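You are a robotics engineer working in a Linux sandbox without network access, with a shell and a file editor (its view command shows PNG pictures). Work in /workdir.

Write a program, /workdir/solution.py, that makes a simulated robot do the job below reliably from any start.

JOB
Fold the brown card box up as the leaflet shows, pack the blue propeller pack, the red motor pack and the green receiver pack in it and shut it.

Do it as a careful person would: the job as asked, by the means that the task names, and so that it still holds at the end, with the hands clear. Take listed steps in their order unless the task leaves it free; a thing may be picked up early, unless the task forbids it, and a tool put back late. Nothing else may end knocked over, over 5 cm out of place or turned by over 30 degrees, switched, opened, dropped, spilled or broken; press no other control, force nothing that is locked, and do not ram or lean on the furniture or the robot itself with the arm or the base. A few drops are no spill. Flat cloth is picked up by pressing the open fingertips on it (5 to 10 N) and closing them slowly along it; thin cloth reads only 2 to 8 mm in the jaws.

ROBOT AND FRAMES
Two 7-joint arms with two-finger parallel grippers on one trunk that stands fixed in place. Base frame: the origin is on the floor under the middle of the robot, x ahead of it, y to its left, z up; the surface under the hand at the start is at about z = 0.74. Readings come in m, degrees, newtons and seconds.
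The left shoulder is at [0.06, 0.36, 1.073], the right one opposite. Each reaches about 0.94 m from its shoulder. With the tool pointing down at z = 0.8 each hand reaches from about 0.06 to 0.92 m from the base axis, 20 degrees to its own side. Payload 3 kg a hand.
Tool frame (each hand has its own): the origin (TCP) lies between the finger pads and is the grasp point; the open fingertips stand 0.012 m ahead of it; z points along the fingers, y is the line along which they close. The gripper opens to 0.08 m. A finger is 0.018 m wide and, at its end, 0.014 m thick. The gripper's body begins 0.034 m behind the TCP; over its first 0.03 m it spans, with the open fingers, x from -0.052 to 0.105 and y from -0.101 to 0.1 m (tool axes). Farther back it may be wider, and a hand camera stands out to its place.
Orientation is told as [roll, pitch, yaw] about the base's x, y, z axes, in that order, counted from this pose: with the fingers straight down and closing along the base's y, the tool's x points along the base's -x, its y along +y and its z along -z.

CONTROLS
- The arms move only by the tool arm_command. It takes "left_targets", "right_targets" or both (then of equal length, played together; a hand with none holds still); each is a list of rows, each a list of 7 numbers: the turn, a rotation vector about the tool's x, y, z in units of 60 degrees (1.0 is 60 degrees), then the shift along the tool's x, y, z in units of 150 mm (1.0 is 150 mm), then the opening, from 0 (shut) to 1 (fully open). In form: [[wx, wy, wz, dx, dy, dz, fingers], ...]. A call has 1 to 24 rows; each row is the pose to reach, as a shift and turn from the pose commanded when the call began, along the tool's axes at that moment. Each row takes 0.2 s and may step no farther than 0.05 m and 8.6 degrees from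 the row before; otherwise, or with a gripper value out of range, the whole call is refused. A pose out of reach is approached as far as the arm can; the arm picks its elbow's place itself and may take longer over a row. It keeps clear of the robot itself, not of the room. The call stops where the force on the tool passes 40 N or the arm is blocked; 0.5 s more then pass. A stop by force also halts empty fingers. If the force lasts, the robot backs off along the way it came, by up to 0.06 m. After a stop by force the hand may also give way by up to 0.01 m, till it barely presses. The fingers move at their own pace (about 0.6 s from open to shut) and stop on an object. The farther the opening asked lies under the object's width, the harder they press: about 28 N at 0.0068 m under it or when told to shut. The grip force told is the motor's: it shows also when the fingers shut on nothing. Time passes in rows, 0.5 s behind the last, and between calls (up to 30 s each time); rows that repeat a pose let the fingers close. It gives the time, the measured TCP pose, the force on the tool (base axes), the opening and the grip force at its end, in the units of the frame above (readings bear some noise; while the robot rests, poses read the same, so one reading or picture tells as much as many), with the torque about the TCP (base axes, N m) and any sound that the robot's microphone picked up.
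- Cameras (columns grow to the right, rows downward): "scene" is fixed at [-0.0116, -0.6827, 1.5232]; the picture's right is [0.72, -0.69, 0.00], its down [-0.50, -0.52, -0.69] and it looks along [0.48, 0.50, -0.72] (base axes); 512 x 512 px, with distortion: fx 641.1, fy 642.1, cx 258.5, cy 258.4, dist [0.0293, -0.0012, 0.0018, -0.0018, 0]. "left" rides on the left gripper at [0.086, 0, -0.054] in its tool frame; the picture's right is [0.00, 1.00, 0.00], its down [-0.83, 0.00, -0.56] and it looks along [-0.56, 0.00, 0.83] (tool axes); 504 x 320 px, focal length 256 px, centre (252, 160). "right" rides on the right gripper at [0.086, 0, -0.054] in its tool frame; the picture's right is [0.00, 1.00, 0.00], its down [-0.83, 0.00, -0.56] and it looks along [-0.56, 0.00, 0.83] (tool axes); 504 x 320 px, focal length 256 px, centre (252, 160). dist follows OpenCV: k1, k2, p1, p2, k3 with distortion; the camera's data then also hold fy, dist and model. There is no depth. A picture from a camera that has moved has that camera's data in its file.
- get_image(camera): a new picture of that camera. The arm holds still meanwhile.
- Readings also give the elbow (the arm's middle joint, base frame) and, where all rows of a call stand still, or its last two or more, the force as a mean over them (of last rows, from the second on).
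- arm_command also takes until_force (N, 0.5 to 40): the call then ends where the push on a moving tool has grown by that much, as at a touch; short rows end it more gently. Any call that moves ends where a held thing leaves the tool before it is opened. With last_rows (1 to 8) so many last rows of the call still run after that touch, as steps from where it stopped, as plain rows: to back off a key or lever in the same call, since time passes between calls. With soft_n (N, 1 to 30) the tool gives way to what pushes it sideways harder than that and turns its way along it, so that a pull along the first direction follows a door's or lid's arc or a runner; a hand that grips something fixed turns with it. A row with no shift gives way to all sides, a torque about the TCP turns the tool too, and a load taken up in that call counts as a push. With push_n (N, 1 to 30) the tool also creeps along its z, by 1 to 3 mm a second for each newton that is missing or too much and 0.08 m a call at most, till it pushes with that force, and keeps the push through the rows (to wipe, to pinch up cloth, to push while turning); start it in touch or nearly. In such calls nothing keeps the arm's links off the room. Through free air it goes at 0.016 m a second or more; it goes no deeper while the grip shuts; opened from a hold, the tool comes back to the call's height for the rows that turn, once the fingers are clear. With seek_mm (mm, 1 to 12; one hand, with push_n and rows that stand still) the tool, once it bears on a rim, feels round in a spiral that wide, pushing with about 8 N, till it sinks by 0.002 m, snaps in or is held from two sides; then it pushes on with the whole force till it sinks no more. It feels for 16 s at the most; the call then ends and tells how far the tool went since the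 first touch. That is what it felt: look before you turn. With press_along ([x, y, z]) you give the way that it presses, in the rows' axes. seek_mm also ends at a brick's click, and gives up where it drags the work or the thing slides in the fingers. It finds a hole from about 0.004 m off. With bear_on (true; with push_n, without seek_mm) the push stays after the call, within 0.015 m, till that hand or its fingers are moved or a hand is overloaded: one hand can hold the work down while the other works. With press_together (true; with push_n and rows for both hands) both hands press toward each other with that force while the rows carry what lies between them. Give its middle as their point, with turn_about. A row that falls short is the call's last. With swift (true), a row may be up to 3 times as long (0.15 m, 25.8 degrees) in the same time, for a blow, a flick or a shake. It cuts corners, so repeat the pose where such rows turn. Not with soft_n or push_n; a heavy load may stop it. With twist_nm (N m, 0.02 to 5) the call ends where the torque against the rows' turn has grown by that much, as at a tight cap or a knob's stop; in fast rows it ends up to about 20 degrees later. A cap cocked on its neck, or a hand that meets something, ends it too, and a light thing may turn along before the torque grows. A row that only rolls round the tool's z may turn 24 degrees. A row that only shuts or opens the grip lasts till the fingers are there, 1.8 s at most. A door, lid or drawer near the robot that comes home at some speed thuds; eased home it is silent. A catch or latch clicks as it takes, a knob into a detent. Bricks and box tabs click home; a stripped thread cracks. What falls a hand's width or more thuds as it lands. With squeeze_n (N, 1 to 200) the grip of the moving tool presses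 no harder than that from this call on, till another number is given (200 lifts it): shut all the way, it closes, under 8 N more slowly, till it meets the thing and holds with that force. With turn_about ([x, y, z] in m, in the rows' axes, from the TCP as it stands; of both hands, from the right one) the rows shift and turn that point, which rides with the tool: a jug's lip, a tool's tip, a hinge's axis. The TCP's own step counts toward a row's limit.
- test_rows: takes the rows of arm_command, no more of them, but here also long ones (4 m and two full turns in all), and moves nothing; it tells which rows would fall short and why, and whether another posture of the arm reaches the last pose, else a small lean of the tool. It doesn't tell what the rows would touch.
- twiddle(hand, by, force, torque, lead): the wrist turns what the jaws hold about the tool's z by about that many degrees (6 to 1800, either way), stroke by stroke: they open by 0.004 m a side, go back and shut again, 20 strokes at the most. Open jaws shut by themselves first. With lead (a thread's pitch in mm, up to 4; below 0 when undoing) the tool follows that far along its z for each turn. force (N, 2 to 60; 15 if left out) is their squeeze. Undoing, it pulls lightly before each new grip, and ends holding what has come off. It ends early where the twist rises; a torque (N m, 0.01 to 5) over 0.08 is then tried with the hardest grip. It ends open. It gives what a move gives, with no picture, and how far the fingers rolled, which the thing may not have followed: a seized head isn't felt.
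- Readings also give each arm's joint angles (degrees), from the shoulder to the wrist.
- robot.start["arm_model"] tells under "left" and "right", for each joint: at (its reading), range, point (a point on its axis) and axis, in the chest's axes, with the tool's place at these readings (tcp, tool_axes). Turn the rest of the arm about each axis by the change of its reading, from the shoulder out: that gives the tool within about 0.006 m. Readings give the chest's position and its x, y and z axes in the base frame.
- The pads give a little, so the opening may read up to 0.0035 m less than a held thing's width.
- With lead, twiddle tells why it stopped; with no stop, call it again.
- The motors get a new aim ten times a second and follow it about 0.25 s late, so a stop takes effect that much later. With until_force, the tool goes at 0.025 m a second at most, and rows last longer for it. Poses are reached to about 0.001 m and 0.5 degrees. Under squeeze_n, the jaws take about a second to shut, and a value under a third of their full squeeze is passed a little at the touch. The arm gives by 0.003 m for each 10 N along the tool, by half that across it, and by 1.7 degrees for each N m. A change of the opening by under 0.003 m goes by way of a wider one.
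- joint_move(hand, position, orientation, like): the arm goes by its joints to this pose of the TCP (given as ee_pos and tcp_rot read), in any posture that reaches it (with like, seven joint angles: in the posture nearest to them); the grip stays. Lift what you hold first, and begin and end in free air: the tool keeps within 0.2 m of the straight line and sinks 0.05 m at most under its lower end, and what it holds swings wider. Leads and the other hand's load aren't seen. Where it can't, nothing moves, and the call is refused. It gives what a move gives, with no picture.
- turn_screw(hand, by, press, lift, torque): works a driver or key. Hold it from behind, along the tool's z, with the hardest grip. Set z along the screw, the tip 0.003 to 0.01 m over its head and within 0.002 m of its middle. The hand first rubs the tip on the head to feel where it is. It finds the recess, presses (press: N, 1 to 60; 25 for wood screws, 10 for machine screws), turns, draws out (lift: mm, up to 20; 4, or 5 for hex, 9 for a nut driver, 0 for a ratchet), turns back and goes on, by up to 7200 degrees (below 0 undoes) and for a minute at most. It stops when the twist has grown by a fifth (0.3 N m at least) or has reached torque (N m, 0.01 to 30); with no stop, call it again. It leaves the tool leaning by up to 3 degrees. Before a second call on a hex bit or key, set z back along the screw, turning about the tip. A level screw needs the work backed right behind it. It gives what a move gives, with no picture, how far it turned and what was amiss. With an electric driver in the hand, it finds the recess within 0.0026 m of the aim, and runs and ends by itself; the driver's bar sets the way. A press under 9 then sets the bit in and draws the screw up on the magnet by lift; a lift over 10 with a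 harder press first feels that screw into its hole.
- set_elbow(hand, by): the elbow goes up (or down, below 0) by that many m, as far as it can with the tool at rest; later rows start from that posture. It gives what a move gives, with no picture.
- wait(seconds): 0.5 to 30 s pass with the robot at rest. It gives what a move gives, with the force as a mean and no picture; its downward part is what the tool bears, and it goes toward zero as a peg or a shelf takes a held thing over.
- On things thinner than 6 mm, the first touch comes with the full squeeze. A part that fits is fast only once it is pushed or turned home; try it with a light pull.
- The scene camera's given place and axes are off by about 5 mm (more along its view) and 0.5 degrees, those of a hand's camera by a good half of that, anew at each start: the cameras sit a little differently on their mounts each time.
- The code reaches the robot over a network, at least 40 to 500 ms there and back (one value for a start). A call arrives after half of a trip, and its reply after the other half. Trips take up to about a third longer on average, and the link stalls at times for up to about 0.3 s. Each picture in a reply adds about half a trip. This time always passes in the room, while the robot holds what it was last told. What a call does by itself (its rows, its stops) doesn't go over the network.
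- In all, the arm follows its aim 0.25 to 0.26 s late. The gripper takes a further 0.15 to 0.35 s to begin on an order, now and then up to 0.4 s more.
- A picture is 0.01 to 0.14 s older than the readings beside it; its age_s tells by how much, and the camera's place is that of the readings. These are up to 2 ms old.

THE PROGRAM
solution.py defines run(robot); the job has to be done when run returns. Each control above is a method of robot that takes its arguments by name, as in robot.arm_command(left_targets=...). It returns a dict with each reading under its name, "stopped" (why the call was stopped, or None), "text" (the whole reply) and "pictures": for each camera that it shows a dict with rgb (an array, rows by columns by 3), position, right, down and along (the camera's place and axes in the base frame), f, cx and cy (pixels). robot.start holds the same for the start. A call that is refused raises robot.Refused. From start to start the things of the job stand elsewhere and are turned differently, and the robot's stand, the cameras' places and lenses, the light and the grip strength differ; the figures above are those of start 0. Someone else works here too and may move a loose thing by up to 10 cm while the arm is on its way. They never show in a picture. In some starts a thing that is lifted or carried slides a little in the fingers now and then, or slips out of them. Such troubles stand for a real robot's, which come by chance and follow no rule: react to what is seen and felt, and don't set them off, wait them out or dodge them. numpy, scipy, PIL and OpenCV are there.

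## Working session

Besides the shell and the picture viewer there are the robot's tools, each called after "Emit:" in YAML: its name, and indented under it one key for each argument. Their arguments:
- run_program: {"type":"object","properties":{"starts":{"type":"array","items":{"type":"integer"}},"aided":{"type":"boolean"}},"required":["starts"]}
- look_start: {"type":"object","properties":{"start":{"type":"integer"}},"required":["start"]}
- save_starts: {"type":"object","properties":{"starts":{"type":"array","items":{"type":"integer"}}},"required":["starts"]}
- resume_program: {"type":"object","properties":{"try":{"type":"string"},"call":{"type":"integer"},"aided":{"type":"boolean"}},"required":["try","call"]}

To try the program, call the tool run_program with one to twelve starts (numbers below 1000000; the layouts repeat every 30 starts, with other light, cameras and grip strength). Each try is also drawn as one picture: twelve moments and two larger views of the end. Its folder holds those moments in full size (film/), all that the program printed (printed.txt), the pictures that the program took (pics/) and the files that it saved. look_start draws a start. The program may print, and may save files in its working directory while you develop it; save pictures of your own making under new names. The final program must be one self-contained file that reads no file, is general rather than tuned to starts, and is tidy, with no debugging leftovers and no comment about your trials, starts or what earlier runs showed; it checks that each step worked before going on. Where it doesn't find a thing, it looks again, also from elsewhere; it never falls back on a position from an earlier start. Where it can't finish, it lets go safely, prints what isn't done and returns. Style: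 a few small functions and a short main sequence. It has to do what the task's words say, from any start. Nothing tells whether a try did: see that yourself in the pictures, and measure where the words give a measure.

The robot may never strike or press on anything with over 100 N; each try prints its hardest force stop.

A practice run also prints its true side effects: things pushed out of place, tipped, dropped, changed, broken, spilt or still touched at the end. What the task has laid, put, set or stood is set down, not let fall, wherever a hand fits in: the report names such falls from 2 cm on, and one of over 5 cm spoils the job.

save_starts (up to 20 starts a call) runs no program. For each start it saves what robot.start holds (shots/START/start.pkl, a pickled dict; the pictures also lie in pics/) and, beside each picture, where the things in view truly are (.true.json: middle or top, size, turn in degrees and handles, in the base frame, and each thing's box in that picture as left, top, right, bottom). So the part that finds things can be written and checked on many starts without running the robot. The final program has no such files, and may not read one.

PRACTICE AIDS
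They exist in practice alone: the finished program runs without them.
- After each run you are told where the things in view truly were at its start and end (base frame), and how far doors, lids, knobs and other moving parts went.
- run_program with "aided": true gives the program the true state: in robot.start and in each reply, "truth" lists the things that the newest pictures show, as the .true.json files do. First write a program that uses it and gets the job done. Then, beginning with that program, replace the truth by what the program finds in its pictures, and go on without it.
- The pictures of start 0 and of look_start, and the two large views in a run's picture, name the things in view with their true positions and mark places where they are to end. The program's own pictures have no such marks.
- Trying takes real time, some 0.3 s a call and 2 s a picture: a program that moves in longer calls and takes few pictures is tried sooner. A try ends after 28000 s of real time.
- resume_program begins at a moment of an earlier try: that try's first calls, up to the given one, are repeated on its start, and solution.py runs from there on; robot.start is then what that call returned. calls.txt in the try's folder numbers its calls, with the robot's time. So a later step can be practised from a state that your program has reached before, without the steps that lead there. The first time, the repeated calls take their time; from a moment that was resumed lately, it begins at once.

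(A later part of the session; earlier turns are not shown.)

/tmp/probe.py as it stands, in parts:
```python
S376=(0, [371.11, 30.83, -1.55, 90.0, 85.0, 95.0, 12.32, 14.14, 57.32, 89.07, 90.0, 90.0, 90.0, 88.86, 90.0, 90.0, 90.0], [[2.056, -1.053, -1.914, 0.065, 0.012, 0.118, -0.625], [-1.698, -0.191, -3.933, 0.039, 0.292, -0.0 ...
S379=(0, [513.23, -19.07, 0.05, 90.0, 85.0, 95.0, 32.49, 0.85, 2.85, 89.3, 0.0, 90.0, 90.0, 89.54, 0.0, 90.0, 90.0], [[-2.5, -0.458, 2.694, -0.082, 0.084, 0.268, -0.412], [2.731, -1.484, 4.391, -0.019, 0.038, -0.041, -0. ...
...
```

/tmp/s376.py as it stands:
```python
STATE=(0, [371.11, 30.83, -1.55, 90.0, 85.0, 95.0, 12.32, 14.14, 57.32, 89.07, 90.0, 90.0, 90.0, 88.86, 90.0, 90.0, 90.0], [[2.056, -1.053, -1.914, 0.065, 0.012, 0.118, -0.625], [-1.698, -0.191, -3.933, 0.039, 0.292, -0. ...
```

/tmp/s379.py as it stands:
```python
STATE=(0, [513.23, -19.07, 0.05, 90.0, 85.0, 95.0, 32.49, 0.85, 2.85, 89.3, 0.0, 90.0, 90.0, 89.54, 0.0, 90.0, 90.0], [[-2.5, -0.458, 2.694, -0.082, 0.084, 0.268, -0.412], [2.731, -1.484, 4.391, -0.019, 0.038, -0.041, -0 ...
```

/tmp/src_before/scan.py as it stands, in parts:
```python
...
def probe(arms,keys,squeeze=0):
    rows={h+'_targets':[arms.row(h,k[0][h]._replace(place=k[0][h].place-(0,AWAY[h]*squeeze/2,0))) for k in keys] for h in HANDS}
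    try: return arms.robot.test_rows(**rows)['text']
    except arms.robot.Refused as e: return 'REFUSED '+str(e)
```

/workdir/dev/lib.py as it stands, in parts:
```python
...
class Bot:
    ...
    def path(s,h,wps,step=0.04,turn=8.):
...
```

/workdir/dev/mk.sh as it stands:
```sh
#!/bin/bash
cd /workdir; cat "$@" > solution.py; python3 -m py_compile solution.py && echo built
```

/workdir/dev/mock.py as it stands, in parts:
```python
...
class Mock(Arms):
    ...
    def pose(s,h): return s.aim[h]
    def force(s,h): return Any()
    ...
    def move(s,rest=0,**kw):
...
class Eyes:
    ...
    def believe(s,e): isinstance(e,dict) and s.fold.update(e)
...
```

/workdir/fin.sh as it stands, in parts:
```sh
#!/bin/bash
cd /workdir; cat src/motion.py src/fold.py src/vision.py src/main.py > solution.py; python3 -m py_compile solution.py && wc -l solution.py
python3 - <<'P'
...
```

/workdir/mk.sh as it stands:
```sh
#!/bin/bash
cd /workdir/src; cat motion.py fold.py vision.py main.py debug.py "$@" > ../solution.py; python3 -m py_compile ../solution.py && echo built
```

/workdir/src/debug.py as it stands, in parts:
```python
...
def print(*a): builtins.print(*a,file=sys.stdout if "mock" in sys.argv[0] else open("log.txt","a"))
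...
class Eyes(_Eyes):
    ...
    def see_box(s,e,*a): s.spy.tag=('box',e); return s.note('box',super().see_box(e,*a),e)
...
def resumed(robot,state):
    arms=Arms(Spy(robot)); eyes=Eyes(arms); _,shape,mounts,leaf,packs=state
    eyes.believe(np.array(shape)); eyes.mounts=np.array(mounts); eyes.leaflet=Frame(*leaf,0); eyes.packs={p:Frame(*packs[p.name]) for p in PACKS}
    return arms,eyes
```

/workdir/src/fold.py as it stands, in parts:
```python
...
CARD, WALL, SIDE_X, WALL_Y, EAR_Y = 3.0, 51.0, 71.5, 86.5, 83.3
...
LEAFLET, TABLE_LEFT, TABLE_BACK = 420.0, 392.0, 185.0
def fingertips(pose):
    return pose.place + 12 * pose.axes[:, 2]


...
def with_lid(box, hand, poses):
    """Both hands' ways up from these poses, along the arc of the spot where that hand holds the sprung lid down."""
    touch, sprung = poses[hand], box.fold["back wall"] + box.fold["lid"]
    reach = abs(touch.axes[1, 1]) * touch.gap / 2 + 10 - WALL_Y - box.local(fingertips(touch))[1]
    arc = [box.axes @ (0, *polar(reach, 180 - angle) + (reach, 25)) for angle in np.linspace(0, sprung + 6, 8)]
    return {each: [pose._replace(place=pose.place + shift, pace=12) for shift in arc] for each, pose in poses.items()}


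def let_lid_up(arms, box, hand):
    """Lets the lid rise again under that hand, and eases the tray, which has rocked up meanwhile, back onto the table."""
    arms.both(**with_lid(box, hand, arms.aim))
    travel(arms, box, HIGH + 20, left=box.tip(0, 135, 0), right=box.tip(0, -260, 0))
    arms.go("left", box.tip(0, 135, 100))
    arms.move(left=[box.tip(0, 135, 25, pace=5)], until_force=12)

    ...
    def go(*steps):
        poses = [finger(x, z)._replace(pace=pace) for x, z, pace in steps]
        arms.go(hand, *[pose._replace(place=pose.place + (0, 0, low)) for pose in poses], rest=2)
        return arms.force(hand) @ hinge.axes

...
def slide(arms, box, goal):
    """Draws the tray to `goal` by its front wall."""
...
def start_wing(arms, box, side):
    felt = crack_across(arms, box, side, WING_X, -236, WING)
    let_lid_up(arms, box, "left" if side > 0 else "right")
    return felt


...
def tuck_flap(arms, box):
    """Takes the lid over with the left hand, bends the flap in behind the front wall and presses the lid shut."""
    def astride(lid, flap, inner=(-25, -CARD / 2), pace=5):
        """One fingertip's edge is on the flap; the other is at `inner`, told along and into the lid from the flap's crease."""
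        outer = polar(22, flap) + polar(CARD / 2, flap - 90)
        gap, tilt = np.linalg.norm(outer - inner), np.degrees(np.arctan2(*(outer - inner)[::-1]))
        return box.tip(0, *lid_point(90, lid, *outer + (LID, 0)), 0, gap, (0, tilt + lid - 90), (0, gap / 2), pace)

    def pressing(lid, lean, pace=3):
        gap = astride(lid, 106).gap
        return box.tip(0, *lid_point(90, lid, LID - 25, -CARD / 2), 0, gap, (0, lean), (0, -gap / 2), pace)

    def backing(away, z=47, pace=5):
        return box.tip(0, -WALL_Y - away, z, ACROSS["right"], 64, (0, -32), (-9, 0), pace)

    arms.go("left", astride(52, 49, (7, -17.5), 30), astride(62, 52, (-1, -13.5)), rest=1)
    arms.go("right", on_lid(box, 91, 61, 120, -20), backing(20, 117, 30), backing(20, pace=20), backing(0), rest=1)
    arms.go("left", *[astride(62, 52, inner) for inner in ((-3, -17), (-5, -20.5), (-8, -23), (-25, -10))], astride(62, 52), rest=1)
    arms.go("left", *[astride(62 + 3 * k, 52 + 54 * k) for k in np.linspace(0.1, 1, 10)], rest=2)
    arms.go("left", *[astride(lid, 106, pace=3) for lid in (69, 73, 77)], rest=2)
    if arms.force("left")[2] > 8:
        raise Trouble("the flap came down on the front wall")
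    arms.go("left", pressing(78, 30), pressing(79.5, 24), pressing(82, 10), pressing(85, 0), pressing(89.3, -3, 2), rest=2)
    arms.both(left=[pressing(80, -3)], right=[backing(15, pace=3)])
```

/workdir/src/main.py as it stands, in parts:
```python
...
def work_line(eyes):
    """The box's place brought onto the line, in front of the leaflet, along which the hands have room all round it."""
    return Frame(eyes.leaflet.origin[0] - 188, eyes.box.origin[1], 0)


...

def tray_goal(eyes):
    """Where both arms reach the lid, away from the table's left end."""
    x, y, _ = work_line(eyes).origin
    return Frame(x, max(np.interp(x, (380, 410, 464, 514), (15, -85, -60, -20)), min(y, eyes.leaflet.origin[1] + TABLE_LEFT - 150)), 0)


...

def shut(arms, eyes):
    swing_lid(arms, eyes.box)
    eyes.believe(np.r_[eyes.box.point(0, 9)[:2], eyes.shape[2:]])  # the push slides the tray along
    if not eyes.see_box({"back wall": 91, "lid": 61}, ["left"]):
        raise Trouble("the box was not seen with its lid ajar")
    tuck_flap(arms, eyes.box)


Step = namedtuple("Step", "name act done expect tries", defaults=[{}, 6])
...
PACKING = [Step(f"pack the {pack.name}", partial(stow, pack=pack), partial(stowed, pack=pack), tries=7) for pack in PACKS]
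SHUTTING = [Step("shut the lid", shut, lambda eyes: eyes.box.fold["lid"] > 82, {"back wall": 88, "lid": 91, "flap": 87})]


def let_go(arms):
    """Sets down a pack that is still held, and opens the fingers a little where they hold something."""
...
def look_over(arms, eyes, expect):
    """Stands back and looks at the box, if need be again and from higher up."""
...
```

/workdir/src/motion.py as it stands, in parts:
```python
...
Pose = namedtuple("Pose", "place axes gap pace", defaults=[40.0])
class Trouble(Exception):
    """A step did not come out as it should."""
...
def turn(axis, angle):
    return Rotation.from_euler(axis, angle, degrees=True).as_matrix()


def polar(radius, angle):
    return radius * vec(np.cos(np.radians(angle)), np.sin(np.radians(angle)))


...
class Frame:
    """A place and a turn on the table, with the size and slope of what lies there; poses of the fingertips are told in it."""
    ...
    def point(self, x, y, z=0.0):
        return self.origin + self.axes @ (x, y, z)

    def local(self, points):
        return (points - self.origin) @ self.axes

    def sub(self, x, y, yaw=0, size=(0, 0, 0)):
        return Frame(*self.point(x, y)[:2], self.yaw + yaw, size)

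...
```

Emit:
resume_program:
  try: "148_start379"
  call: 225
  aided: true

```text
start 379: the program ran to its end; ended at 581 s after 2 calls; force stops 1, the hardest at 40 N; side effects: none; picture: runs/150_start379/film.png
truly, at the start (base frame, m): brown card box middle [0.511, -0.103, 0.741], turned -166.0 degrees; blue propeller pack middle [0.508, 0.198, 0.749], turned -68.0 degrees; brown card box inside top [0.511, -0.104, 0.743], turned -166.0 degrees; red motor pack middle [0.62, 0.12, 0.75], turned 47.0 degrees; green receiver pack middle [0.65, 0.224, 0.748], turned 140.0 degrees; brown card box back wall middle [0.538, -0.212, 0.741], turned to -0.0 degrees (shut 90.0, open 0.0); brown card box right side middle [0.417, -0.126, 0.741], turned to -0.0 degrees (shut 90.0, open 0.0); brown card box right back ear middle [0.444, -0.235, 0.741], turned to 0.0 degrees (shut 90.0, open 0.0); brown card box left side middle [0.605, -0.079, 0.741], turned to -0.0 degrees (shut 90.0, open 0.0); brown card box left back ear middle [0.632, -0.188, 0.741], turned to 0.0 degrees (shut 90.0, open 0.0); label carton middle [0.833, -0.175, 1.249], turned -94.0 degrees; brown card box front wall middle [0.484, 0.006, 0.741], turned to -0.0 degrees (shut 90.0, open 0.0); brown card box lid middle [0.564, -0.315, 0.741], turned to 0.0 degrees (shut 90.0, open 0.0); box leaflet middle [0.799, -0.12, 0.873], turned -90.0 degrees; brown card box left front ear middle [0.578, 0.03, 0.741], turned to -0.0 degrees (shut 90.0, open 0.0); brown card box right lid wing middle [0.481, -0.34, 0.741], turned to 0.0 degrees (shut 90.0, open 0.0)
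truly, at the end (base frame, m): brown card box middle [0.514, -0.019, 0.741], turned -180.0 degrees; blue propeller pack middle [0.508, 0.198, 0.749], turned -68.0 degrees; brown card box inside top [0.514, -0.021, 0.743], turned -180.0 degrees; red motor pack middle [0.753, 0.16, 0.75], turned 0.0 degrees; green receiver pack middle [0.65, 0.224, 0.748], turned 140.0 degrees; brown card box left lid wing middle [0.601, -0.219, 0.816], turned to 0.2 degrees (shut 90.0, open 0.0); brown card box lid middle [0.514, -0.217, 0.814], turned to 2.0 degrees (shut 90.0, open 0.0); brown card box right lid wing middle [0.427, -0.22, 0.816], turned to 0.3 degrees (shut 90.0, open 0.0); brown card box lid flap middle [0.514, -0.302, 0.871], turned to -2.2 degrees (shut 90.0, open 0.0); brown card box right back ear middle [0.471, -0.102, 0.768], turned to 91.5 degrees (shut 90.0, open 0.0); brown card box back wall middle [0.514, -0.128, 0.755], turned to 32.0 degrees (shut 90.0, open 0.0); brown card box left back ear middle [0.557, -0.102, 0.768], turned to 90.1 degrees (shut 90.0, open 0.0); box leaflet middle [0.799, -0.12, 0.873], turned -90.0 degrees; brown card box right side middle [0.442, -0.019, 0.767], turned to 88.9 degrees (shut 90.0, open 0.0); brown card box left side middle [0.586, -0.019, 0.767], turned to 88.9 degrees (shut 90.0, open 0.0); brown card box wall top middle [0.514, 0.064, 0.793], turned to 84.5 degrees (shut 90.0, open 0.0)
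truly, parts that move: brown card box back wall turns from 90 (shut) to 0 (open) degrees: -0 at the start, -0.5 to 32 on the way, 32 at the end; brown card box right side turns from 90 (shut) to 0 (open) degrees: -0 at the start, -0 to 127.5 on the way, 88.9 at the end; brown card box right back ear turns from 90 (shut) to 0 (open) degrees: 0 at the start, 0 to 168.4 on the way, 91.5 at the end; brown card box left side turns from 90 (shut) to 0 (open) degrees: -0 at the start, -0 to 125.6 on the way, 88.9 at the end; brown card box left back ear turns from 90 (shut) to 0 (open) degrees: 0 at the start, 0 to 166.5 on the way, 90.1 at the end; brown card box front wall turns from 90 (shut) to 0 (open) degrees: -0 at the start, -0.5 to 90.5 on the way, 89.5 at the end; brown card box lid turns from 90 (shut) to 0 (open) degrees: 0 at the start, -1 to 13.8 on the way, 2 at the end; brown card box left front ear turns from 90 (shut) to 0 (open) degrees: -0 at the start, -0 to 167.3 on the way, 89.7 at the end
```

```bash
cd /workdir; for r in runs/149_* runs/150_*; do echo == $r; sed -E 's/(FW|wt|iw)=[0-9]+ ?//g' $r/log.txt | cut -c1-620; done
```

```text
== runs/149_start376
SEE[1] box True 0.86 [371.5  36.8  -1.2] err [ 0.2  0.2 -0.1] bw90 l65/64 B[ -3 -42]![-0.3 -4. ] R[32 18]![ 0.6 -9.1] G[-27  23]![ 0.1 -5.1]
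[2] tuck_flap:562 L[  2.3  63.7 129.7] g33.9/0 F[0 1 0] b[-1  0  0]0 l=64 f=62 fw=90 nw=90 fs=89 ns=89 
[3] tuck_flap:563 lF[0 3 2] R[  0.6 -96.1  43.5] g64.1/0 F[ 1 -3  0] b[-1  0  0]0 l=58 f=69 fw=90 nw=90 bw=90 
[4] tuck_flap:564 L[  0.5  63.1 125.1] g50.0/24 F[ 1 25 14] rF[ -1 -27  -6] b[-1  0 18]0 t12 l=78 f=18 fw=89 bw=86 
[5] tuck_flap:565 L[  0.2  61.3 112.2] g46.6/37 F[-1 27 16] rF[  0 -29  -8] b[-2  0 24]0 t16 l=82 f=48 fw=89 bw=86 
[6] tuck_flap:566 L[ 0.3 71.5 81.6] g46.6/37 F[ 0 29 11] rF[  0 -26  -4] b[-1 -2 16]0 t10 l=87 f=49 fw=89 bw=87 
T the flap came down on the front wall
[7] let_go:1238 L[-1.1 60.2 78.2] g60.4/0 F[ 0 10  4] rF[  0 -10  -1] b[-3  4  0]0 l=74 f=54 fw=89 bw=87 
[8] let_go:1238 R[ -0.1 -94.6  43.8] g78.0/0 F[0 0 0] b[-3  4  0]0 l=74 f=54 fw=89 bw=87 
[9] travel:216 L[ 16.  100.5 214.6] g80.1/0 F[1 0 1] R[  22.1 -188.9  217.5] g78.0/0 F[ 0 -1  0] b[-3  4  0]0 l=51 f=53 fw=89 nw=89 fs=89 bw=50 
SEE[11] box True 0.98 [369.5  41.5  -0.8] err [0.1 0.2 0.2] bw49/50 l53/51 f59/53 B[ -1 -40] R[33 23] G[-25  24]
[12] travel:216 L[ -0.2  77.1 180.6] g80.1/0 F[-1  0  0] R[  0.2 -54.  269.6] g64.1/0 F[0 0 1] b[ 0 -1 -1]-0 l=51 f=53 fw=89 nw=89 fs=89 ns=89 
[13] pin:250 L[-0.8 77.8 59.4] g80.1/0 F[ 2  1 26] b[ 0 -1 -1]-0 l=51 f=53 fw=89 nw=89 fs=89 ns=89 
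[14] pin:254 L[-0.8 78.  59.6] g80.1/0 F[-2  0 12] b[ 0 -1 -1]-0 l=51 f=53 fw=89 nw=89 fs=89 ns=89 
[15] pin:254 L[-0.8 77.7 59.5] g80.1/0 F[-1  1 20] b[ 0 -1 -1]-0 l=51 f=53 fw=89 nw=89 fs=89 ns=89 
[16] swing_lid:540 lF[-2  2 21] R[  -1.5 -121.3  182.1] g64.1/0 F[ 0 -1  0] b[ 0 -1 -1]-0 l=51 f=53 fw=89 nw=89 fs=89 ns=89 
[17] swing_lid:541 lF[-1  1  5] R[  3.8 -19.6 174.8] g63.9/0 F[ 2 -2  5] b[0 4 0]-0 l=59 f=53 fw=89 nw=89 fs=89 ns=89 ['stopped in row 23 (right hand): the force on the tool passed its limit at 49 N (the readings are from after the stop); the commanded pose is now the measured one']
[18] swing_lid:541 lF[-2  1  7] rF[ 1 -2  4] b[ 0  4 -1]-0 l=58 f=53 fw=88 nw=88 fs=89 ns=89 
[19] swing_lid:541 L[-0.9 80.  60.1] g79.7/0 F[-2  1  4] R[  3.4 -14.5 171.2] g64.0/0 F[ 2 -2  1] b[0 5 0]-0 l=57 f=53 fw=86 nw=86 fs=89 ns=89 ['stopped in row 8 (right hand): the force on the tool passed its limit at 42 N (the readings are from after the stop); the commanded pose is now the measured one']
[20] swing_lid:541 lF[-3  1  6] b[ 0  5 -1]-0 l=57 f=53 fw=86 nw=86 fs=89 ns=89 
[21] swing_lid:541 L[-0.7 79.3 59.6] g79.8/0 F[-5  4 16] R[  2.8  -4.6 165.7] g64.0/0 F[  3 -16  29] b[ 1  5 -1]-0 l=57 f=53 fw=85 nw=85 fs=89 ns=89 
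[22] swing_lid:542 L[  0.4 170.2 151.4] g33.6/0 F[ 0 -1  0] b[ 0  6 -1]-0 l=57 f=53 fw=89 nw=89 fs=91 ns=91 bw=76 fbe=104 
[23] swing_lid:544 R[  0.6  40.4 118.5] g64.0/0 F[0 0 0] b[ 0 16 -1]-0 l=68 f=53 fw=90 nw=89 fs=92 ns=91 
SEE[24] box True 0.85 [370.5  57.8  -0.6] err [ 0.8 -0.4  0.3] bw84 l67/68 B[ -3 -56]![  0.4 -22.4] R[33 20]![ 2.1 -4.3] G[-24  23]![ 1.3 -3.4]
[25] tuck_flap:562 L[  1.4  65.9 132.4] g33.6/0 F[-1  0 -1] b[-1  0  0]-0 l=68 f=53 fw=90 nw=89 fs=92 ns=91 
[26] tuck_flap:563 lF[0 3 1] R[  0.1 -94.2  41.8] g64.0/0 F[ 1 -4 -1] b[0 7 0]-0 l=64 f=68 fw=90 nw=89 bw=83 
[27] tuck_flap:564 L[ -1.8  54.2 119.7] g44.3/1 F[0 1 0] b[-1  7  0]-0 l=67 f=60 fw=90 nw=89 bw=84 
[28] tuck_flap:565 L[  0.8  55.  106.2] g30.7/1 F[-1  3  1] rF[ 0 -2  0] b[0 6 0]-0 l=71 f=102 fw=90 nw=89 bw=85 
[29] tuck_flap:566 L[ 0.7 61.7 75.1] g30.7/1 F[0 3 1] rF[ 0 -3  0] b[0 4 0]-0 l=82 f=106 fw=90 bw=86 
[30] tuck_flap:569 L[ 0.6 68.  55.3] g30.3/0 F[0 0 0] b[-1  4  0]-0 l=93 f=87 fw=89 bw=88 
[31] tuck_flap:570 L[-1.9 63.6 79.8] g30.3/0 F[1 0 0] R[   1.1 -108.4   42.5] g64.0/0 F[0 0 0] b[-1  4  0]-0 l=93 f=87 nw=89 bw=88 
== runs/150_start379
[-9.6, 25.7, 40.9, 104.9, -4.4, 76.1, 33.2] [7.3, 13.5, 8.2, 115.0, 4.8, 74.7, 13.3]
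[1] travel:216 L[ -33.6 -143.6  188.4] g79.8/0 F[1 0 0] R[ 124.7 -215.1  190.9] g0.0/23 F[-1  1  1] b[1 0 0]-0 f=-2 l=2 bw=32 ns=89 fs=89 ['left hand out of reach, approached as far as the arm can: row 18 (row 18: the arm would meet the other arm; short by 0.028 m and 0.0 degrees)']
[2] travel:216 b[1 0 0]-0 f=-2 l=2 bw=32 ns=89 fs=89 
T a move was stopped: out of reach
clock: 580.6
left_ee_pos: [0.4756, -0.1628, 0.9398]
left_tcp_rot: [0.1, -19.8, -0.3]
left_ft_force: [-0.4, 0.3, 0.3]
left_mean force: [-0.03, 0.05, 0.1]
left_wrist_torque: [0.0, -0.01, 0.0]
left_gripper_width: 0.0798
left_gripper_force: 0.0
left_joint angles: [19.5, 30.6, 38.7, 106.1, -49.5, 47.4, 86.0]
left_elbow: [0.2463, 0.2383, 1.3128]
right_ee_pos: [0.6377, -0.234, 0.9429]
right_tcp_rot: [-0.1, -1.9, 0.2]
right_ft_force: [0.1, 0.5, -0.6]
right_mean force: [-0.12, 0.03, -0.09]
right_wrist_torque: [-0.02, 0.0, 0.01]
right_gripper_width: 0.0
right_gripper_force: 22.4
right_joint angles: [7.0, 15.6, 5.6, 118.7, -2.9, 44.0, 14.2]
right_elbow: [0.2228, -0.3298, 1.3558]
chest position: [-0.0001, -0.0001, 1.0728]
chest axes: [[1.0, 0.0, 0.0], [0.0, 1.0, 0.0], [0.0, 0.0, 1.0]]
stops so far: 1, the hardest at 40 N
```

```bash
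cd /workdir; python3 - <<'E'
import sys; sys.path.insert(0,'dev'); from ed import sub
sub('src/fold.py',[('''    """Both hands' ways up from these poses, along the arc of the spot where that hand holds the sprung lid down."""
    touch, sprung = poses[hand], box.fold["back wall"] + box.fold["lid"]
    reach = abs(touch.axes[1, 1]) * touch.gap / 2 + 10 - WALL_Y - box.local(fingertips(touch))[1]
    arc = [box.axes @ (0, *polar(reach, 180 - angle) + (reach, 25)) for angle in np.linspace(0, sprung + 6, 8)]
    return {each: [pose._replace(place=pose.place + shift, pace=12) for shift in arc] for each, pose in poses.items()}
''','''    """Both hands' ways up from these poses, along the arc of the spot where that hand holds the sprung lid down.

    The left hand, if it is that hand, leans along with the lid and so keeps its wrist from under the right forearm.
    """
    def lifted(pose, angle, leans):
        tilt, shift = turn("x", -leans * angle / 3), box.axes @ (0, *polar(reach, 180 - angle) + (reach, 25))
        return Pose(spot + shift + tilt @ (pose.place - spot), tilt @ pose.axes, pose.gap, 12)

    touch, angles = poses[hand], np.linspace(0, box.fold["back wall"] + box.fold["lid"] + 6, 8)
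    spot = fingertips(touch) - box.axes @ (0, abs(touch.axes[1, 1]) * touch.gap / 2 + 10, 0)
    reach = -WALL_Y - box.local(spot)[1]
    return {each: [lifted(pose, angle, each == hand == "left") for angle in angles] for each, pose in poses.items()}
'''),
('''    arms.go("left", *[astride(62, 52, inner) for inner in ((-3, -17), (-5, -20.5), (-8, -23), (-25, -10))], astride(62, 52), rest=1)
''','''    for wider in (0, 3, 5):
        over = [astride(62, 52, (along + wider, into - wider)) for along, into in ((-3, -17), (-5, -20.5), (-8, -23), (-25, -10))]
        if not arms.move(left=[*over, astride(62, 52)], rest=1, spare=0) and arms.force("left")[1] < 8:
            break
        arms.go("left", astride(62, 52, (-8, -23)), astride(62, 52, (1, -15)), rest=3)
    else:
        raise Trouble("the finger did not get over the flap's crease")
''')])
sub('src/main.py',[('''    if not eyes.see_box({"back wall": 91, "lid": 61}, ["left"]):
''','''    if not eyes.see_box({"back wall": 91, "lid": 61}, ["left"]) or eyes.box.fold["back wall"] + eyes.box.fold["lid"] < 142:
'''),
('''SHUTTING = [Step("shut the lid", shut, lambda eyes: eyes.box.fold["lid"] > 82, {"back wall": 88, "lid": 91, "flap": 87})]
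''','''SHUTTING = [Step("draw the tray back", lambda arms, eyes: slide(arms, eyes.box, tray_goal(eyes, 0)), tray_clear_of_edge),
            Step("shut the lid", shut, is_shut, {"back wall": 88, "lid": 91, "flap": 87})]
'''),
('''def tray_goal(eyes):
    """Where both arms reach the lid, away from the table's left end."""
    x, y, _ = work_line(eyes).origin
    return Frame(x, max(np.interp(x, (380, 410, 464, 514), (15, -85, -60, -20)), min(y, eyes.leaflet.origin[1] + TABLE_LEFT - 150)), 0)
''','''def tray_goal(eyes, most=np.inf):
    """Where both arms reach the lid, away from the table's left end."""
    x, y, _ = work_line(eyes).origin
    return Frame(x, max(np.interp(x, (380, 410, 464, 514), (15, -85, -60, -20)), min(y, most, eyes.leaflet.origin[1] + TABLE_LEFT - 150)), 0)
'''),
('''def shut(arms, eyes):
''','''def is_shut(eyes):
    return eyes.box.fold["lid"] > 82


def tray_clear_of_edge(eyes):
    """Whether the tray has room to slide along as its lid is pushed over, or needs none any more."""
    return is_shut(eyes) or eyes.box.fold["lid"] < 30 or eyes.box.origin[1] < 50


def shut(arms, eyes):
''')])
E
( sed 's/^STATE/S376/' /tmp/s376.py; sed 's/^STATE/S379/' /tmp/s379.py; cat <<'E'
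def run(robot):
    arms,eyes=resumed(robot,S379 if robot.start['clock']<700 else S376); arms.clicks=2
    arms.robot.start=dict(robot.start,**{'left_joint angles':[8.4,-10.3,6.5,142.2,1.6,48.1,13.8],'right_joint angles':[14.9,-5.9,5.4,127.5,0.7,58.4,19.9]})
    if robot.start['clock']<700:
        try: start_wing(arms,eyes.box,1); look_over(arms,eyes,{'far wing':19,'back wall':28})
        except Trouble as t: print('T',t)
        return
    eyes.believe(np.r_[eyes.box.point(0, 9)[:2], eyes.shape[2:]])
    eyes.see_box({"back wall": 91, "lid": 61}, ["left"])
    try: tuck_flap(arms,eyes.box)
    except Trouble as t: print('T',t); let_go(arms)
E
) > /tmp/probe.py; ./mk.sh /tmp/probe.py
```

```text
built
```

Emit:
resume_program:
  try: "148_start379"
  call: 225
  aided: true

```text
start 379: the program ran to its end; ended at 639 s after 28 calls; force stops 0; side effects: none; picture: runs/151_start379/film.png
truly, at the start (base frame, m): brown card box middle [0.511, -0.103, 0.741], turned -166.0 degrees; blue propeller pack middle [0.508, 0.198, 0.749], turned -68.0 degrees; brown card box inside top [0.511, -0.104, 0.743], turned -166.0 degrees; red motor pack middle [0.62, 0.12, 0.75], turned 47.0 degrees; green receiver pack middle [0.65, 0.224, 0.748], turned 140.0 degrees; brown card box back wall middle [0.538, -0.212, 0.741], turned to -0.0 degrees (shut 90.0, open 0.0); brown card box right side middle [0.417, -0.126, 0.741], turned to -0.0 degrees (shut 90.0, open 0.0); brown card box right back ear middle [0.444, -0.235, 0.741], turned to 0.0 degrees (shut 90.0, open 0.0); brown card box left side middle [0.605, -0.079, 0.741], turned to -0.0 degrees (shut 90.0, open 0.0); brown card box left back ear middle [0.632, -0.188, 0.741], turned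 to 0.0 degrees (shut 90.0, open 0.0); label carton middle [0.833, -0.175, 1.249], turned -94.0 degrees; brown card box front wall middle [0.484, 0.006, 0.741], turned to -0.0 degrees (shut 90.0, open 0.0); brown card box lid middle [0.564, -0.315, 0.741], turned to 0.0 degrees (shut 90.0, open 0.0); box leaflet middle [0.799, -0.12, 0.873], turned -90.0 degrees; brown card box left front ear middle [0.578, 0.03, 0.741], turned to -0.0 degrees (shut 90.0, open 0.0); brown card box right lid wing middle [0.481, -0.34, 0.741], turned to 0.0 degrees (shut 90.0, open 0.0)
truly, at the end (base frame, m): brown card box middle [0.516, -0.018, 0.741], turned 180.0 degrees; blue propeller pack middle [0.508, 0.198, 0.749], turned -68.0 degrees; brown card box inside top [0.516, -0.02, 0.743], turned 180.0 degrees; red motor pack middle [0.753, 0.16, 0.75], turned 0.0 degrees; green receiver pack middle [0.65, 0.224, 0.748], turned 140.0 degrees; brown card box lid flap middle [0.514, -0.317, 0.841], turned to 0.1 degrees (shut 90.0, open 0.0); brown card box left lid wing middle [0.599, -0.225, 0.806], turned to 24.4 degrees (shut 90.0, open 0.0); brown card box lid middle [0.514, -0.225, 0.797], turned to 0.0 degrees (shut 90.0, open 0.0); brown card box wall top middle [0.517, 0.066, 0.793], turned to 84.5 degrees (shut 90.0, open 0.0); brown card box left front ear middle [0.559, 0.065, 0.768], turned to 89.6 degrees (shut 90.0, open 0.0); brown card box inner wall middle [0.517, 0.062, 0.768], turned to 94.7 degrees (shut 90.0, open 0.0); brown card box front wall middle [0.517, 0.069, 0.767], turned to 89.5 degrees (shut 90.0, open 0.0); brown card box right lid wing middle [0.428, -0.227, 0.799], turned to 0.4 degrees (shut 90.0, open 0.0); brown card box right front ear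 middle [0.474, 0.066, 0.768], turned to 89.6 degrees (shut 90.0, open 0.0); brown card box left back ear middle [0.559, -0.101, 0.768], turned to 90.0 degrees (shut 90.0, open 0.0); brown card box left side middle [0.588, -0.018, 0.767], turned to 88.9 degrees (shut 90.0, open 0.0)
truly, parts that move: brown card box back wall turns from 90 (shut) to 0 (open) degrees: -0 at the start, -0 to 32 on the way, 25 at the end; brown card box right side turns from 90 (shut) to 0 (open) degrees: -0 at the start, -0 to 88.9 on the way, 88.9 at the end; brown card box right back ear turns from 90 (shut) to 0 (open) degrees: 0 at the start, 0 to 91.5 on the way, 91.2 at the end; brown card box left side turns from 90 (shut) to 0 (open) degrees: -0 at the start, -0 to 88.9 on the way, 88.9 at the end; brown card box left back ear turns from 90 (shut) to 0 (open) degrees: 0 at the start, 0 to 90.1 on the way, 90 at the end; brown card box front wall turns from 90 (shut) to 0 (open) degrees: -0 at the start, -0 to 89.5 on the way, 89.5 at the end; brown card box lid turns from 90 (shut) to 0 (open) degrees: 0 at the start, 0 to 2 on the way, 0 at the end; brown card box left front ear turns from 90 (shut) to 0 (open) degrees: -0 at the start, -0 to 89.7 on the way, 89.6 at the end
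```

Emit:
resume_program:
  try: "148_start376"
  call: 416
  aided: true

```text
start 376: the program ran to its end; ended at 1074 s after 12 calls; force stops 0; side effects: spares box lid is still touched; spares box flap is still touched; picture: runs/152_start376/film.png
truly, at the start (base frame, m): brown card box middle [0.412, -0.127, 0.741], turned -180.0 degrees; blue propeller pack middle [0.366, 0.161, 0.749], turned -96.0 degrees; brown card box inside top [0.412, -0.128, 0.743], turned -180.0 degrees; red motor pack middle [0.59, 0.17, 0.75], turned 139.0 degrees; green receiver pack middle [0.495, 0.113, 0.748], turned -55.0 degrees; box leaflet middle [0.65, -0.098, 0.873], turned -90.0 degrees; label carton middle [0.683, -0.175, 1.249], turned -94.0 degrees; lens carton middle [0.683, -0.091, 1.247], turned -89.0 degrees; brown card box left side middle [0.509, -0.126, 0.741], turned to -0.0 degrees (shut 90.0, open 0.0); brown card box left back ear middle [0.51, -0.238, 0.741], turned to 0.0 degrees (shut 90.0, open 0.0); brown card box back wall middle [0.413, -0.239, 0.741], turned to -0.0 degrees (shut 90.0, open 0.0); brown card box left front ear middle [0.508, -0.013, 0.741], turned to -0.0 degrees (shut 90.0, open 0.0); brown card box front wall middle [0.411, -0.014, 0.741], turned to -0.0 degrees (shut 90.0, open 0.0); brown card box inner wall middle [0.411, 0.043, 0.741], turned to 0.0 degrees (shut 90.0, open 0.0); brown card box right side middle [0.315, -0.127, 0.741], turned to -0.0 degrees (shut 90.0, open 0.0); brown card box wall top middle [0.411, 0.015, 0.741], turned to -0.0 degrees (shut 90.0, open 0.0)
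truly, at the end (base frame, m): brown card box middle [0.37, 0.034, 0.741], turned 179.0 degrees; blue propeller pack middle [0.367, -0.006, 0.752], turned -1.0 degrees; red motor pack middle [0.401, 0.06, 0.753], turned 179.0 degrees; green receiver pack middle [0.344, 0.063, 0.751], turned -1.0 degrees; brown card box lid flap middle [0.371, 0.115, 0.838], turned to -51.4 degrees (shut 90.0, open 0.0); brown card box back wall middle [0.368, -0.054, 0.767], turned to 86.7 degrees (shut 90.0, open 0.0); brown card box wall top middle [0.371, 0.117, 0.793], turned to 84.1 degrees (shut 90.0, open 0.0); brown card box right back ear middle [0.325, -0.049, 0.767], turned to 89.4 degrees (shut 90.0, open 0.0); brown card box inner wall middle [0.371, 0.113, 0.768], turned to 95.0 degrees (shut 90.0, open 0.0); brown card box front wall middle [0.371, 0.12, 0.767], turned to 89.5 degrees (shut 90.0, open 0.0); brown card box lid middle [0.369, 0.025, 0.806], turned to 83.6 degrees (shut 90.0, open 0.0); brown card box right lid wing middle [0.302, 0.033, 0.787], turned to 89.3 degrees (shut 90.0, open 0.0); brown card box left side middle [0.441, 0.032, 0.767], turned to 89.2 degrees (shut 90.0, open 0.0); brown card box right side middle [0.298, 0.035, 0.767], turned to 89.2 degrees (shut 90.0, open 0.0); box leaflet middle [0.65, -0.098, 0.873], turned -90.0 degrees
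truly, parts that move: brown card box left side turns from 90 (shut) to 0 (open) degrees: -0 at the start, -0 to 89.2 on the way, 89.2 at the end; brown card box left back ear turns from 90 (shut) to 0 (open) degrees: 0 at the start, 0 to 90 on the way, 90 at the end; brown card box back wall turns from 90 (shut) to 0 (open) degrees: -0 at the start, -0 to 90.5 on the way, 86.7 at the end; brown card box left front ear turns from 90 (shut) to 0 (open) degrees: -0 at the start, -0 to -0 on the way, -0 at the end; brown card box front wall turns from 90 (shut) to 0 (open) degrees: -0 at the start, -0 to 89.5 on the way, 89.5 at the end; brown card box inner wall turns from 90 (shut) to 0 (open) degrees: 0 at the start, 0 to 95 on the way, 95 at the end; brown card box right side turns from 90 (shut) to 0 (open) degrees: -0 at the start, -0 to 89.2 on the way, 89.2 at the end; brown card box wall top turns from 90 (shut) to 0 (open) degrees: -0 at the start, -0 to 84.1 on the way, 84.1 at the end
```

```bash
cd /workdir; for r in runs/151_* runs/152_*; do echo == $r; sed -E 's/(FW|wt|iw)=[0-9]+ ?//g' $r/log.txt | cut -c1-420; done
```

```text
== runs/151_start379
[1] travel:216 L[ -35.8 -173.5  188.4] g79.5/0 F[-1 -1 -1] R[ 124.5 -215.3  190.5] g0.0/23 F[-1  0  0] b[1 0 0]-0 f=-2 l=2 bw=32 ns=89 fs=89 
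[2] pin:253 L[ -34.1 -210.3   31.6] g79.5/0 F[-1  0  0] R[ 124.8 -254.7   25.1] g0.0/22 F[0 0 0] b[ 1 -5 26]-0 t18 f=-2 bw=26 ns=89 fs=89 
[3] pin:257 L[ -34.7 -211.5    6. ] g80.2/1 F[-1  3 13] b[ 1 -9 38]-0 t25 bw=25 ns=89 fs=89 
[4] pin:261 L[ -34.7 -211.5    5.8] g80.2/1 F[-6  6 21] b[ 1 -9 38]-0 t26 bw=25 ns=89 fs=89 
[5] pin:261 L[ -34.7 -211.6    5.8] g80.2/1 F[-5  4 26] b[ 1 -9 38]-0 t26 bw=25 ns=89 fs=89 
[6] pin:261 L[ -34.7 -211.5    5.8] g80.2/1 F[-3 -1 27] b[ 1 -9 38]-0 t26 bw=25 ns=89 fs=89 
[7] pin:261 L[ -34.7 -211.6    5.7] g80.2/1 F[-6  1 30] b[ 1 -9 38]-0 t26 bw=25 ns=89 fs=89 
[8] lift_edge:310 lF[-5  3 30] R[ 125.  -255.9    1.6] g0.0/23 F[0 0 0] b[  1 -10  38]-0 t26 bw=25 ns=89 fs=89 
[9] lift_edge:315 lF[-6  3 30] R[ 125.  -256.5    0.7] g0.0/22 F[0 0 0] b[  1 -10  38]-0 t26 bw=25 ns=89 fs=89 
[10] lift_edge:315 lF[-6  3 30] R[ 123.7 -256.8    1.2] g0.0/23 F[0 0 0] b[  1 -10  38]-0 t26 bw=25 ns=89 fs=89 
[11] lift_edge:315 lF[-5  2 29] R[ 121.9 -256.7    0.5] g0.0/23 F[0 0 0] b[  1 -10  38]-0 t26 bw=25 ns=89 fs=89 
[12] lift_edge:315 lF[-6  3 30] R[ 121.3 -256.4    1.4] g0.0/23 F[0 0 0] b[  1 -10  38]-0 t26 bw=25 ns=89 fs=89 
[13] lift_edge:315 lF[-5  3 30] R[ 119.8 -256.2    0.6] g0.0/23 F[2 1 0] b[  1 -10  38]-0 t26 bw=25 ns=89 fs=89 
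[14] lift_edge:315 lF[-5  3 30] R[ 119.7 -256.3    1.4] g0.0/23 F[5 0 0] b[  1 -10  38]-0 t26 fw=1 bw=25 ns=89 fs=89 
[15] lift_edge:315 lF[-6  3 30] R[ 119.7 -256.3    1.4] g0.0/23 F[11 -1  0] b[  1 -10  38]-0 t26 fw=1 bw=25 ns=89 fs=89 
[16] lift_edge:315 lF[-6  2 30] R[ 119.6 -256.4    1.5] g0.0/23 F[12  1  0] b[  1 -10  38]-0 t26 fw=1 bw=25 ns=89 fs=89 
[17] lift_edge:315 lF[-7  2 30] R[ 119.2 -257.     1. ] g0.0/23 F[15  0  0] b[  1 -10  38]-0 t26 bw=25 ns=89 fs=89 
[18] lift_edge:315 lF[-8  1 31] R[ 118.5 -257.7    1.7] g0.0/22 F[18 -1  0] b[  2 -10  38]-0 t26 fw=1 bw=25 ns=89 fs=89 
[19] lift_edge:317 lF[-7  1 30] R[ 102.3 -256.6   30.7] g0.0/23 F[ 7 -1  1] b[  2 -10  38]-0 t26 fw=52 bw=25 ns=89 fs=89 
[20] crack:327 lF[-6  1 30] R[ 127.7 -257.    10.1] g0.0/22 F[0 1 0] b[  2 -10  38]-0 t26 fw=24 bw=25 ns=89 fs=89 
[21] let_lid_up:241 L[ -34.  -169.6  110.6] g79.6/0 F[-1 -1  0] R[ 126.3 -217.2  143.7] g0.0/22 F[0 1 0] b[3 1 0]-0 fw=24 bw=25 ns=89 fs=89 
[22] travel:216 L[  0.2 135.9 190.7] g0.0/23 F[-1  0  0] R[  -0.  -258.5  190.4] g0.0/23 F[ 0  0 -1] b[3 1 0]-0 fw=24 ns=89 fs=89 
[23] let_lid_up:243 L[ -0.6 134.8  99.6] g0.0/22 F[-1  0  0] b[3 1 0]-0 fw=24 ns=89 fs=89 
[24] let_lid_up:244 L[  0.3 134.9  25.7] g0.0/23 F[0 0 1] b[3 1 0]-0 fw=24 ns=89 fs=89 
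[25] travel:216 L[ 23.2 100.3 214.9] g79.7/0 F[-1  0  0] R[  22.8 -189.2  213.7] g79.9/0 F[0 0 0] b[3 1 0]-0 fw=24 fs=89 
[26] unwind:136 L[ 23.1 100.1 214.8] g79.7/0 F[0 0 0] b[3 1 0]-0 fw=24 fs=89 
SEE[28] box True 0.88 [515.9 -17.4  -0.7] err [-0.4  0.3 -0.3] bw24 fw30/24 B[-11 215] R[102 138]![-133.6  -40.5] G[130 243]
== runs/152_start376
SEE[1] box True 0.86 [371.5  36.7  -1.2] err [0.3 0.1 0.1] bw89/90 l65/64 B[ -3 -42]![-0.3 -4. ] R[32 18]![ 0.6 -9.1] G[-27  23]![ 0.1 -5.1]
[2] tuck_flap:569 L[  2.1  63.6 130.3] g33.9/0 F[0 1 0] b[-1  0  0]0 l=64 f=62 fw=90 nw=90 fs=89 ns=89 bw=90 
[3] tuck_flap:570 lF[0 3 2] R[ -0.3 -96.1  43.8] g64.0/0 F[ 0 -4  0] b[-1  0  0]0 l=58 f=69 fw=90 nw=90 fs=89 ns=89 bw=90 
[4] tuck_flap:573 L[  0.5  63.3 124.1] g49.3/24 F[ 1 25 14] rF[ -2 -27  -6] b[-1  0 20]0 t13 l=80 f=14 fw=90 nw=90 fs=89 ns=89 bw=86 
[5] tuck_flap:575 L[ -1.4  66.2 134. ] g35.4/4 F[1 4 3] rF[ 0 -4  0] b[-3  5  0]0 l=62 f=54 fw=89 nw=90 fs=89 ns=89 bw=83 
[6] tuck_flap:573 L[ -2.1  55.8 121.7] g43.7/2 F[0 1 2] b[-3  6  0]0 l=67 f=-9 fw=89 nw=90 fs=89 ns=89 bw=84 
[7] tuck_flap:578 L[  0.1  56.7 109.6] g31.4/9 F[-1 15  8] rF[  0 -13  -1] b[-2  1  4]0 t2 l=72 f=16 fw=89 nw=90 fs=89 ns=89 bw=85 
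[8] tuck_flap:579 L[-0.7 65.5 78.5] g31.4/8 F[ 0 12  4] rF[  0 -13   0] b[-1 -1  0]0 l=80 f=17 fw=89 nw=90 fs=89 ns=89 bw=86 
[9] tuck_flap:582 L[-0.9 68.6 61.2] g31.5/2 F[0 1 2] rF[ 0 -3  0] b[-3  1  0]0 l=90 f=-65 fw=89 nw=89 fs=89 ns=89 bw=87 ['stopped in row 12 (left hand): the held thing left the tool; the commanded pose is now the measured one']
[10] tuck_flap:582 b[-3  1  0]0 l=90 f=-65 fw=89 nw=89 fs=89 ns=89 bw=88 
[11] tuck_flap:582 L[ 0.3 68.6 57.2] g30.5/0 F[-2  5  2] R[  0.5 -96.8  42.2] g64.0/0 F[ 0 -5  1] b[-2  1  0]0 l=92 f=-72 fw=89 nw=89 fs=89 ns=89 bw=88 
[12] tuck_flap:583 L[-0.6 64.8 78.9] g31.2/1 F[-1  2  0] R[  -0.3 -108.2   42.8] g64.0/0 F[0 0 0] b[-2 -3  0]0 l=84 f=-52 fw=89 nw=89 fs=89 ns=89 bw=87 
```

```bash
cd /workdir; python3 - <<'E'
import sys; sys.path.insert(0,'dev'); from ed import sub
s=open('src/fold.py').read()
a=s.index('    for wider in (0, 3, 5):'); b=s.index('    arms.go("left", *[astride(lid, 106, pace=3)')
s=s[:a]+'''    arms.go("left", *[astride(62, 65, inner) for inner in ((-1, -15), (-3, -18), (-7, -20), (-25, -10))], astride(62, 60), rest=1)
    if arms.force("left")[1] > 10:
        raise Trouble("the flap's edge caught on the finger")
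    arms.go("left", *[astride(62 + 3 * k, 60 + 46 * k) for k in np.linspace(0.1, 1, 10)], rest=2)
'''+s[b:]
open('src/fold.py','w').write(s)
E
cat > /tmp/mkp.sh <<'E2'
( sed 's/^STATE/S376/' /tmp/s376.py; echo "OFF=$1"; cat <<'E'
def run(robot):
    arms,eyes=resumed(robot,S376); arms.clicks=2
    eyes.believe(np.r_[eyes.box.point(0, 9)[:2], eyes.shape[2:]])
    eyes.see_box({"back wall": 91, "lid": 61}, ["left"])
    try: tuck_flap(arms,eyes.box.sub(0,OFF))
    except Trouble as t: print('T',t); let_go(arms)
E
) > /tmp/probe.py; ./mk.sh /tmp/probe.py
E2
bash /tmp/mkp.sh 0
```

```text
built
```

Emit:
resume_program:
  try: "148_start376"
  call: 416
  aided: true

```text
start 376: the program ran to its end; ended at 1065 s after 8 calls; force stops 0; side effects: none; picture: runs/153_start376/film.png
truly, at the start (base frame, m): brown card box middle [0.412, -0.127, 0.741], turned -180.0 degrees; blue propeller pack middle [0.366, 0.161, 0.749], turned -96.0 degrees; brown card box inside top [0.412, -0.128, 0.743], turned -180.0 degrees; red motor pack middle [0.59, 0.17, 0.75], turned 139.0 degrees; green receiver pack middle [0.495, 0.113, 0.748], turned -55.0 degrees; box leaflet middle [0.65, -0.098, 0.873], turned -90.0 degrees; label carton middle [0.683, -0.175, 1.249], turned -94.0 degrees; lens carton middle [0.683, -0.091, 1.247], turned -89.0 degrees; brown card box left side middle [0.509, -0.126, 0.741], turned to -0.0 degrees (shut 90.0, open 0.0); brown card box left back ear middle [0.51, -0.238, 0.741], turned to 0.0 degrees (shut 90.0, open 0.0); brown card box back wall middle [0.413, -0.239, 0.741], turned to -0.0 degrees (shut 90.0, open 0.0); brown card box left front ear middle [0.508, -0.013, 0.741], turned to -0.0 degrees (shut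 90.0, open 0.0); brown card box front wall middle [0.411, -0.014, 0.741], turned to -0.0 degrees (shut 90.0, open 0.0); brown card box inner wall middle [0.411, 0.043, 0.741], turned to 0.0 degrees (shut 90.0, open 0.0); brown card box right side middle [0.315, -0.127, 0.741], turned to -0.0 degrees (shut 90.0, open 0.0); brown card box wall top middle [0.411, 0.015, 0.741], turned to -0.0 degrees (shut 90.0, open 0.0)
truly, at the end (base frame, m): brown card box middle [0.37, 0.039, 0.741], turned 179.0 degrees; blue propeller pack middle [0.367, 0.001, 0.752], turned -1.0 degrees; red motor pack middle [0.402, 0.067, 0.753], turned 179.0 degrees; green receiver pack middle [0.344, 0.069, 0.751], turned -1.0 degrees; brown card box back wall middle [0.369, -0.048, 0.767], turned to 89.5 degrees (shut 90.0, open 0.0); brown card box wall top middle [0.372, 0.122, 0.793], turned to 84.1 degrees (shut 90.0, open 0.0); brown card box lid flap middle [0.372, 0.115, 0.774], turned to 90.3 degrees (shut 90.0, open 0.0); brown card box right back ear middle [0.325, -0.044, 0.767], turned to 89.6 degrees (shut 90.0, open 0.0); brown card box inner wall middle [0.372, 0.118, 0.768], turned to 95.0 degrees (shut 90.0, open 0.0); brown card box front wall middle [0.372, 0.126, 0.767], turned to 89.5 degrees (shut 90.0, open 0.0); brown card box lid middle [0.37, 0.033, 0.794], turned to 89.7 degrees (shut 90.0, open 0.0); brown card box right lid wing middle [0.303, 0.038, 0.774], turned to 90.4 degrees (shut 90.0, open 0.0); brown card box right side middle [0.298, 0.04, 0.767], turned to 89.1 degrees (shut 90.0, open 0.0); brown card box left side middle [0.442, 0.037, 0.767], turned to 89.1 degrees (shut 90.0, open 0.0); box leaflet middle [0.65, -0.098, 0.873], turned -90.0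 degrees
truly, parts that move: brown card box left side turns from 90 (shut) to 0 (open) degrees: -0 at the start, -0 to 89.1 on the way, 89.1 at the end; brown card box left back ear turns from 90 (shut) to 0 (open) degrees: 0 at the start, 0 to 90 on the way, 90 at the end; brown card box back wall turns from 90 (shut) to 0 (open) degrees: -0 at the start, -0 to 90.5 on the way, 89.5 at the end; brown card box left front ear turns from 90 (shut) to 0 (open) degrees: -0 at the start, -0 to -0 on the way, -0 at the end; brown card box front wall turns from 90 (shut) to 0 (open) degrees: -0 at the start, -0 to 89.5 on the way, 89.5 at the end; brown card box inner wall turns from 90 (shut) to 0 (open) degrees: 0 at the start, 0 to 95 on the way, 95 at the end; brown card box right side turns from 90 (shut) to 0 (open) degrees: -0 at the start, -0 to 89.1 on the way, 89.1 at the end; brown card box wall top turns from 90 (shut) to 0 (open) degrees: -0 at the start, -0 to 84.1 on the way, 84.1 at the end
```

```bash
cd /workdir; bash /tmp/mkp.sh 2.5
```

```text
built
```

Emit:
resume_program:
  try: "148_start376"
  call: 416
  aided: true

```text
start 376: the program ran to its end; ended at 1065 s after 8 calls; force stops 0; side effects: none; picture: runs/154_start376/film.png
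truly, at the start (base frame, m): brown card box middle [0.412, -0.127, 0.741], turned -180.0 degrees; blue propeller pack middle [0.366, 0.161, 0.749], turned -96.0 degrees; brown card box inside top [0.412, -0.128, 0.743], turned -180.0 degrees; red motor pack middle [0.59, 0.17, 0.75], turned 139.0 degrees; green receiver pack middle [0.495, 0.113, 0.748], turned -55.0 degrees; box leaflet middle [0.65, -0.098, 0.873], turned -90.0 degrees; label carton middle [0.683, -0.175, 1.249], turned -94.0 degrees; lens carton middle [0.683, -0.091, 1.247], turned -89.0 degrees; brown card box left side middle [0.509, -0.126, 0.741], turned to -0.0 degrees (shut 90.0, open 0.0); brown card box left back ear middle [0.51, -0.238, 0.741], turned to 0.0 degrees (shut 90.0, open 0.0); brown card box back wall middle [0.413, -0.239, 0.741], turned to -0.0 degrees (shut 90.0, open 0.0); brown card box left front ear middle [0.508, -0.013, 0.741], turned to -0.0 degrees (shut 90.0, open 0.0); brown card box front wall middle [0.411, -0.014, 0.741], turned to -0.0 degrees (shut 90.0, open 0.0); brown card box inner wall middle [0.411, 0.043, 0.741], turned to 0.0 degrees (shut 90.0, open 0.0); brown card box right side middle [0.315, -0.127, 0.741], turned to -0.0 degrees (shut 90.0, open 0.0); brown card box wall top middle [0.411, 0.015, 0.741], turned to -0.0 degrees (shut 90.0, open 0.0)
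truly, at the end (base frame, m): brown card box middle [0.37, 0.043, 0.741], turned 179.0 degrees; blue propeller pack middle [0.367, -0.001, 0.752], turned -1.0 degrees; brown card box inside top [0.37, 0.041, 0.743], turned 179.0 degrees; red motor pack middle [0.402, 0.063, 0.753], turned 179.0 degrees; green receiver pack middle [0.344, 0.064, 0.751], turned -1.0 degrees; brown card box back wall middle [0.368, -0.045, 0.767], turned to 87.5 degrees (shut 90.0, open 0.0); brown card box wall top middle [0.371, 0.126, 0.793], turned to 84.1 degrees (shut 90.0, open 0.0); brown card box lid flap middle [0.371, 0.118, 0.774], turned to 87.9 degrees (shut 90.0, open 0.0); brown card box right back ear middle [0.325, -0.04, 0.767], turned to 89.6 degrees (shut 90.0, open 0.0); brown card box inner wall middle [0.371, 0.123, 0.768], turned to 95.0 degrees (shut 90.0, open 0.0); brown card box front wall middle [0.371, 0.13, 0.767], turned to 89.5 degrees (shut 90.0, open 0.0); brown card box lid middle [0.369, 0.036, 0.794], turned to 91.6 degrees (shut 90.0, open 0.0); brown card box right lid wing middle [0.302, 0.041, 0.774], turned to 89.6 degrees (shut 90.0, open 0.0); brown card box left side middle [0.441, 0.042, 0.767], turned to 89.2 degrees (shut 90.0, open 0.0); brown card box right side middle [0.298, 0.044, 0.767], turned to 89.2 degrees (shut 90.0, open 0.0); box leaflet middle [0.65, -0.098, 0.873], turned -90.0 degrees
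truly, parts that move: brown card box left side turns from 90 (shut) to 0 (open) degrees: -0 at the start, -0 to 89.2 on the way, 89.2 at the end; brown card box left back ear turns from 90 (shut) to 0 (open) degrees: 0 at the start, 0 to 90 on the way, 90 at the end; brown card box back wall turns from 90 (shut) to 0 (open) degrees: -0 at the start, -0 to 90.5 on the way, 87.5 at the end; brown card box left front ear turns from 90 (shut) to 0 (open) degrees: -0 at the start, -0 to -0 on the way, -0 at the end; brown card box front wall turns from 90 (shut) to 0 (open) degrees: -0 at the start, -0 to 89.5 on the way, 89.5 at the end; brown card box inner wall turns from 90 (shut) to 0 (open) degrees: 0 at the start, 0 to 95 on the way, 95 at the end; brown card box right side turns from 90 (shut) to 0 (open) degrees: -0 at the start, -0 to 89.2 on the way, 89.2 at the end; brown card box wall top turns from 90 (shut) to 0 (open) degrees: -0 at the start, -0 to 84.1 on the way, 84.1 at the end
```

```bash
cd /workdir; bash /tmp/mkp.sh -2.5
```

```text
built
```

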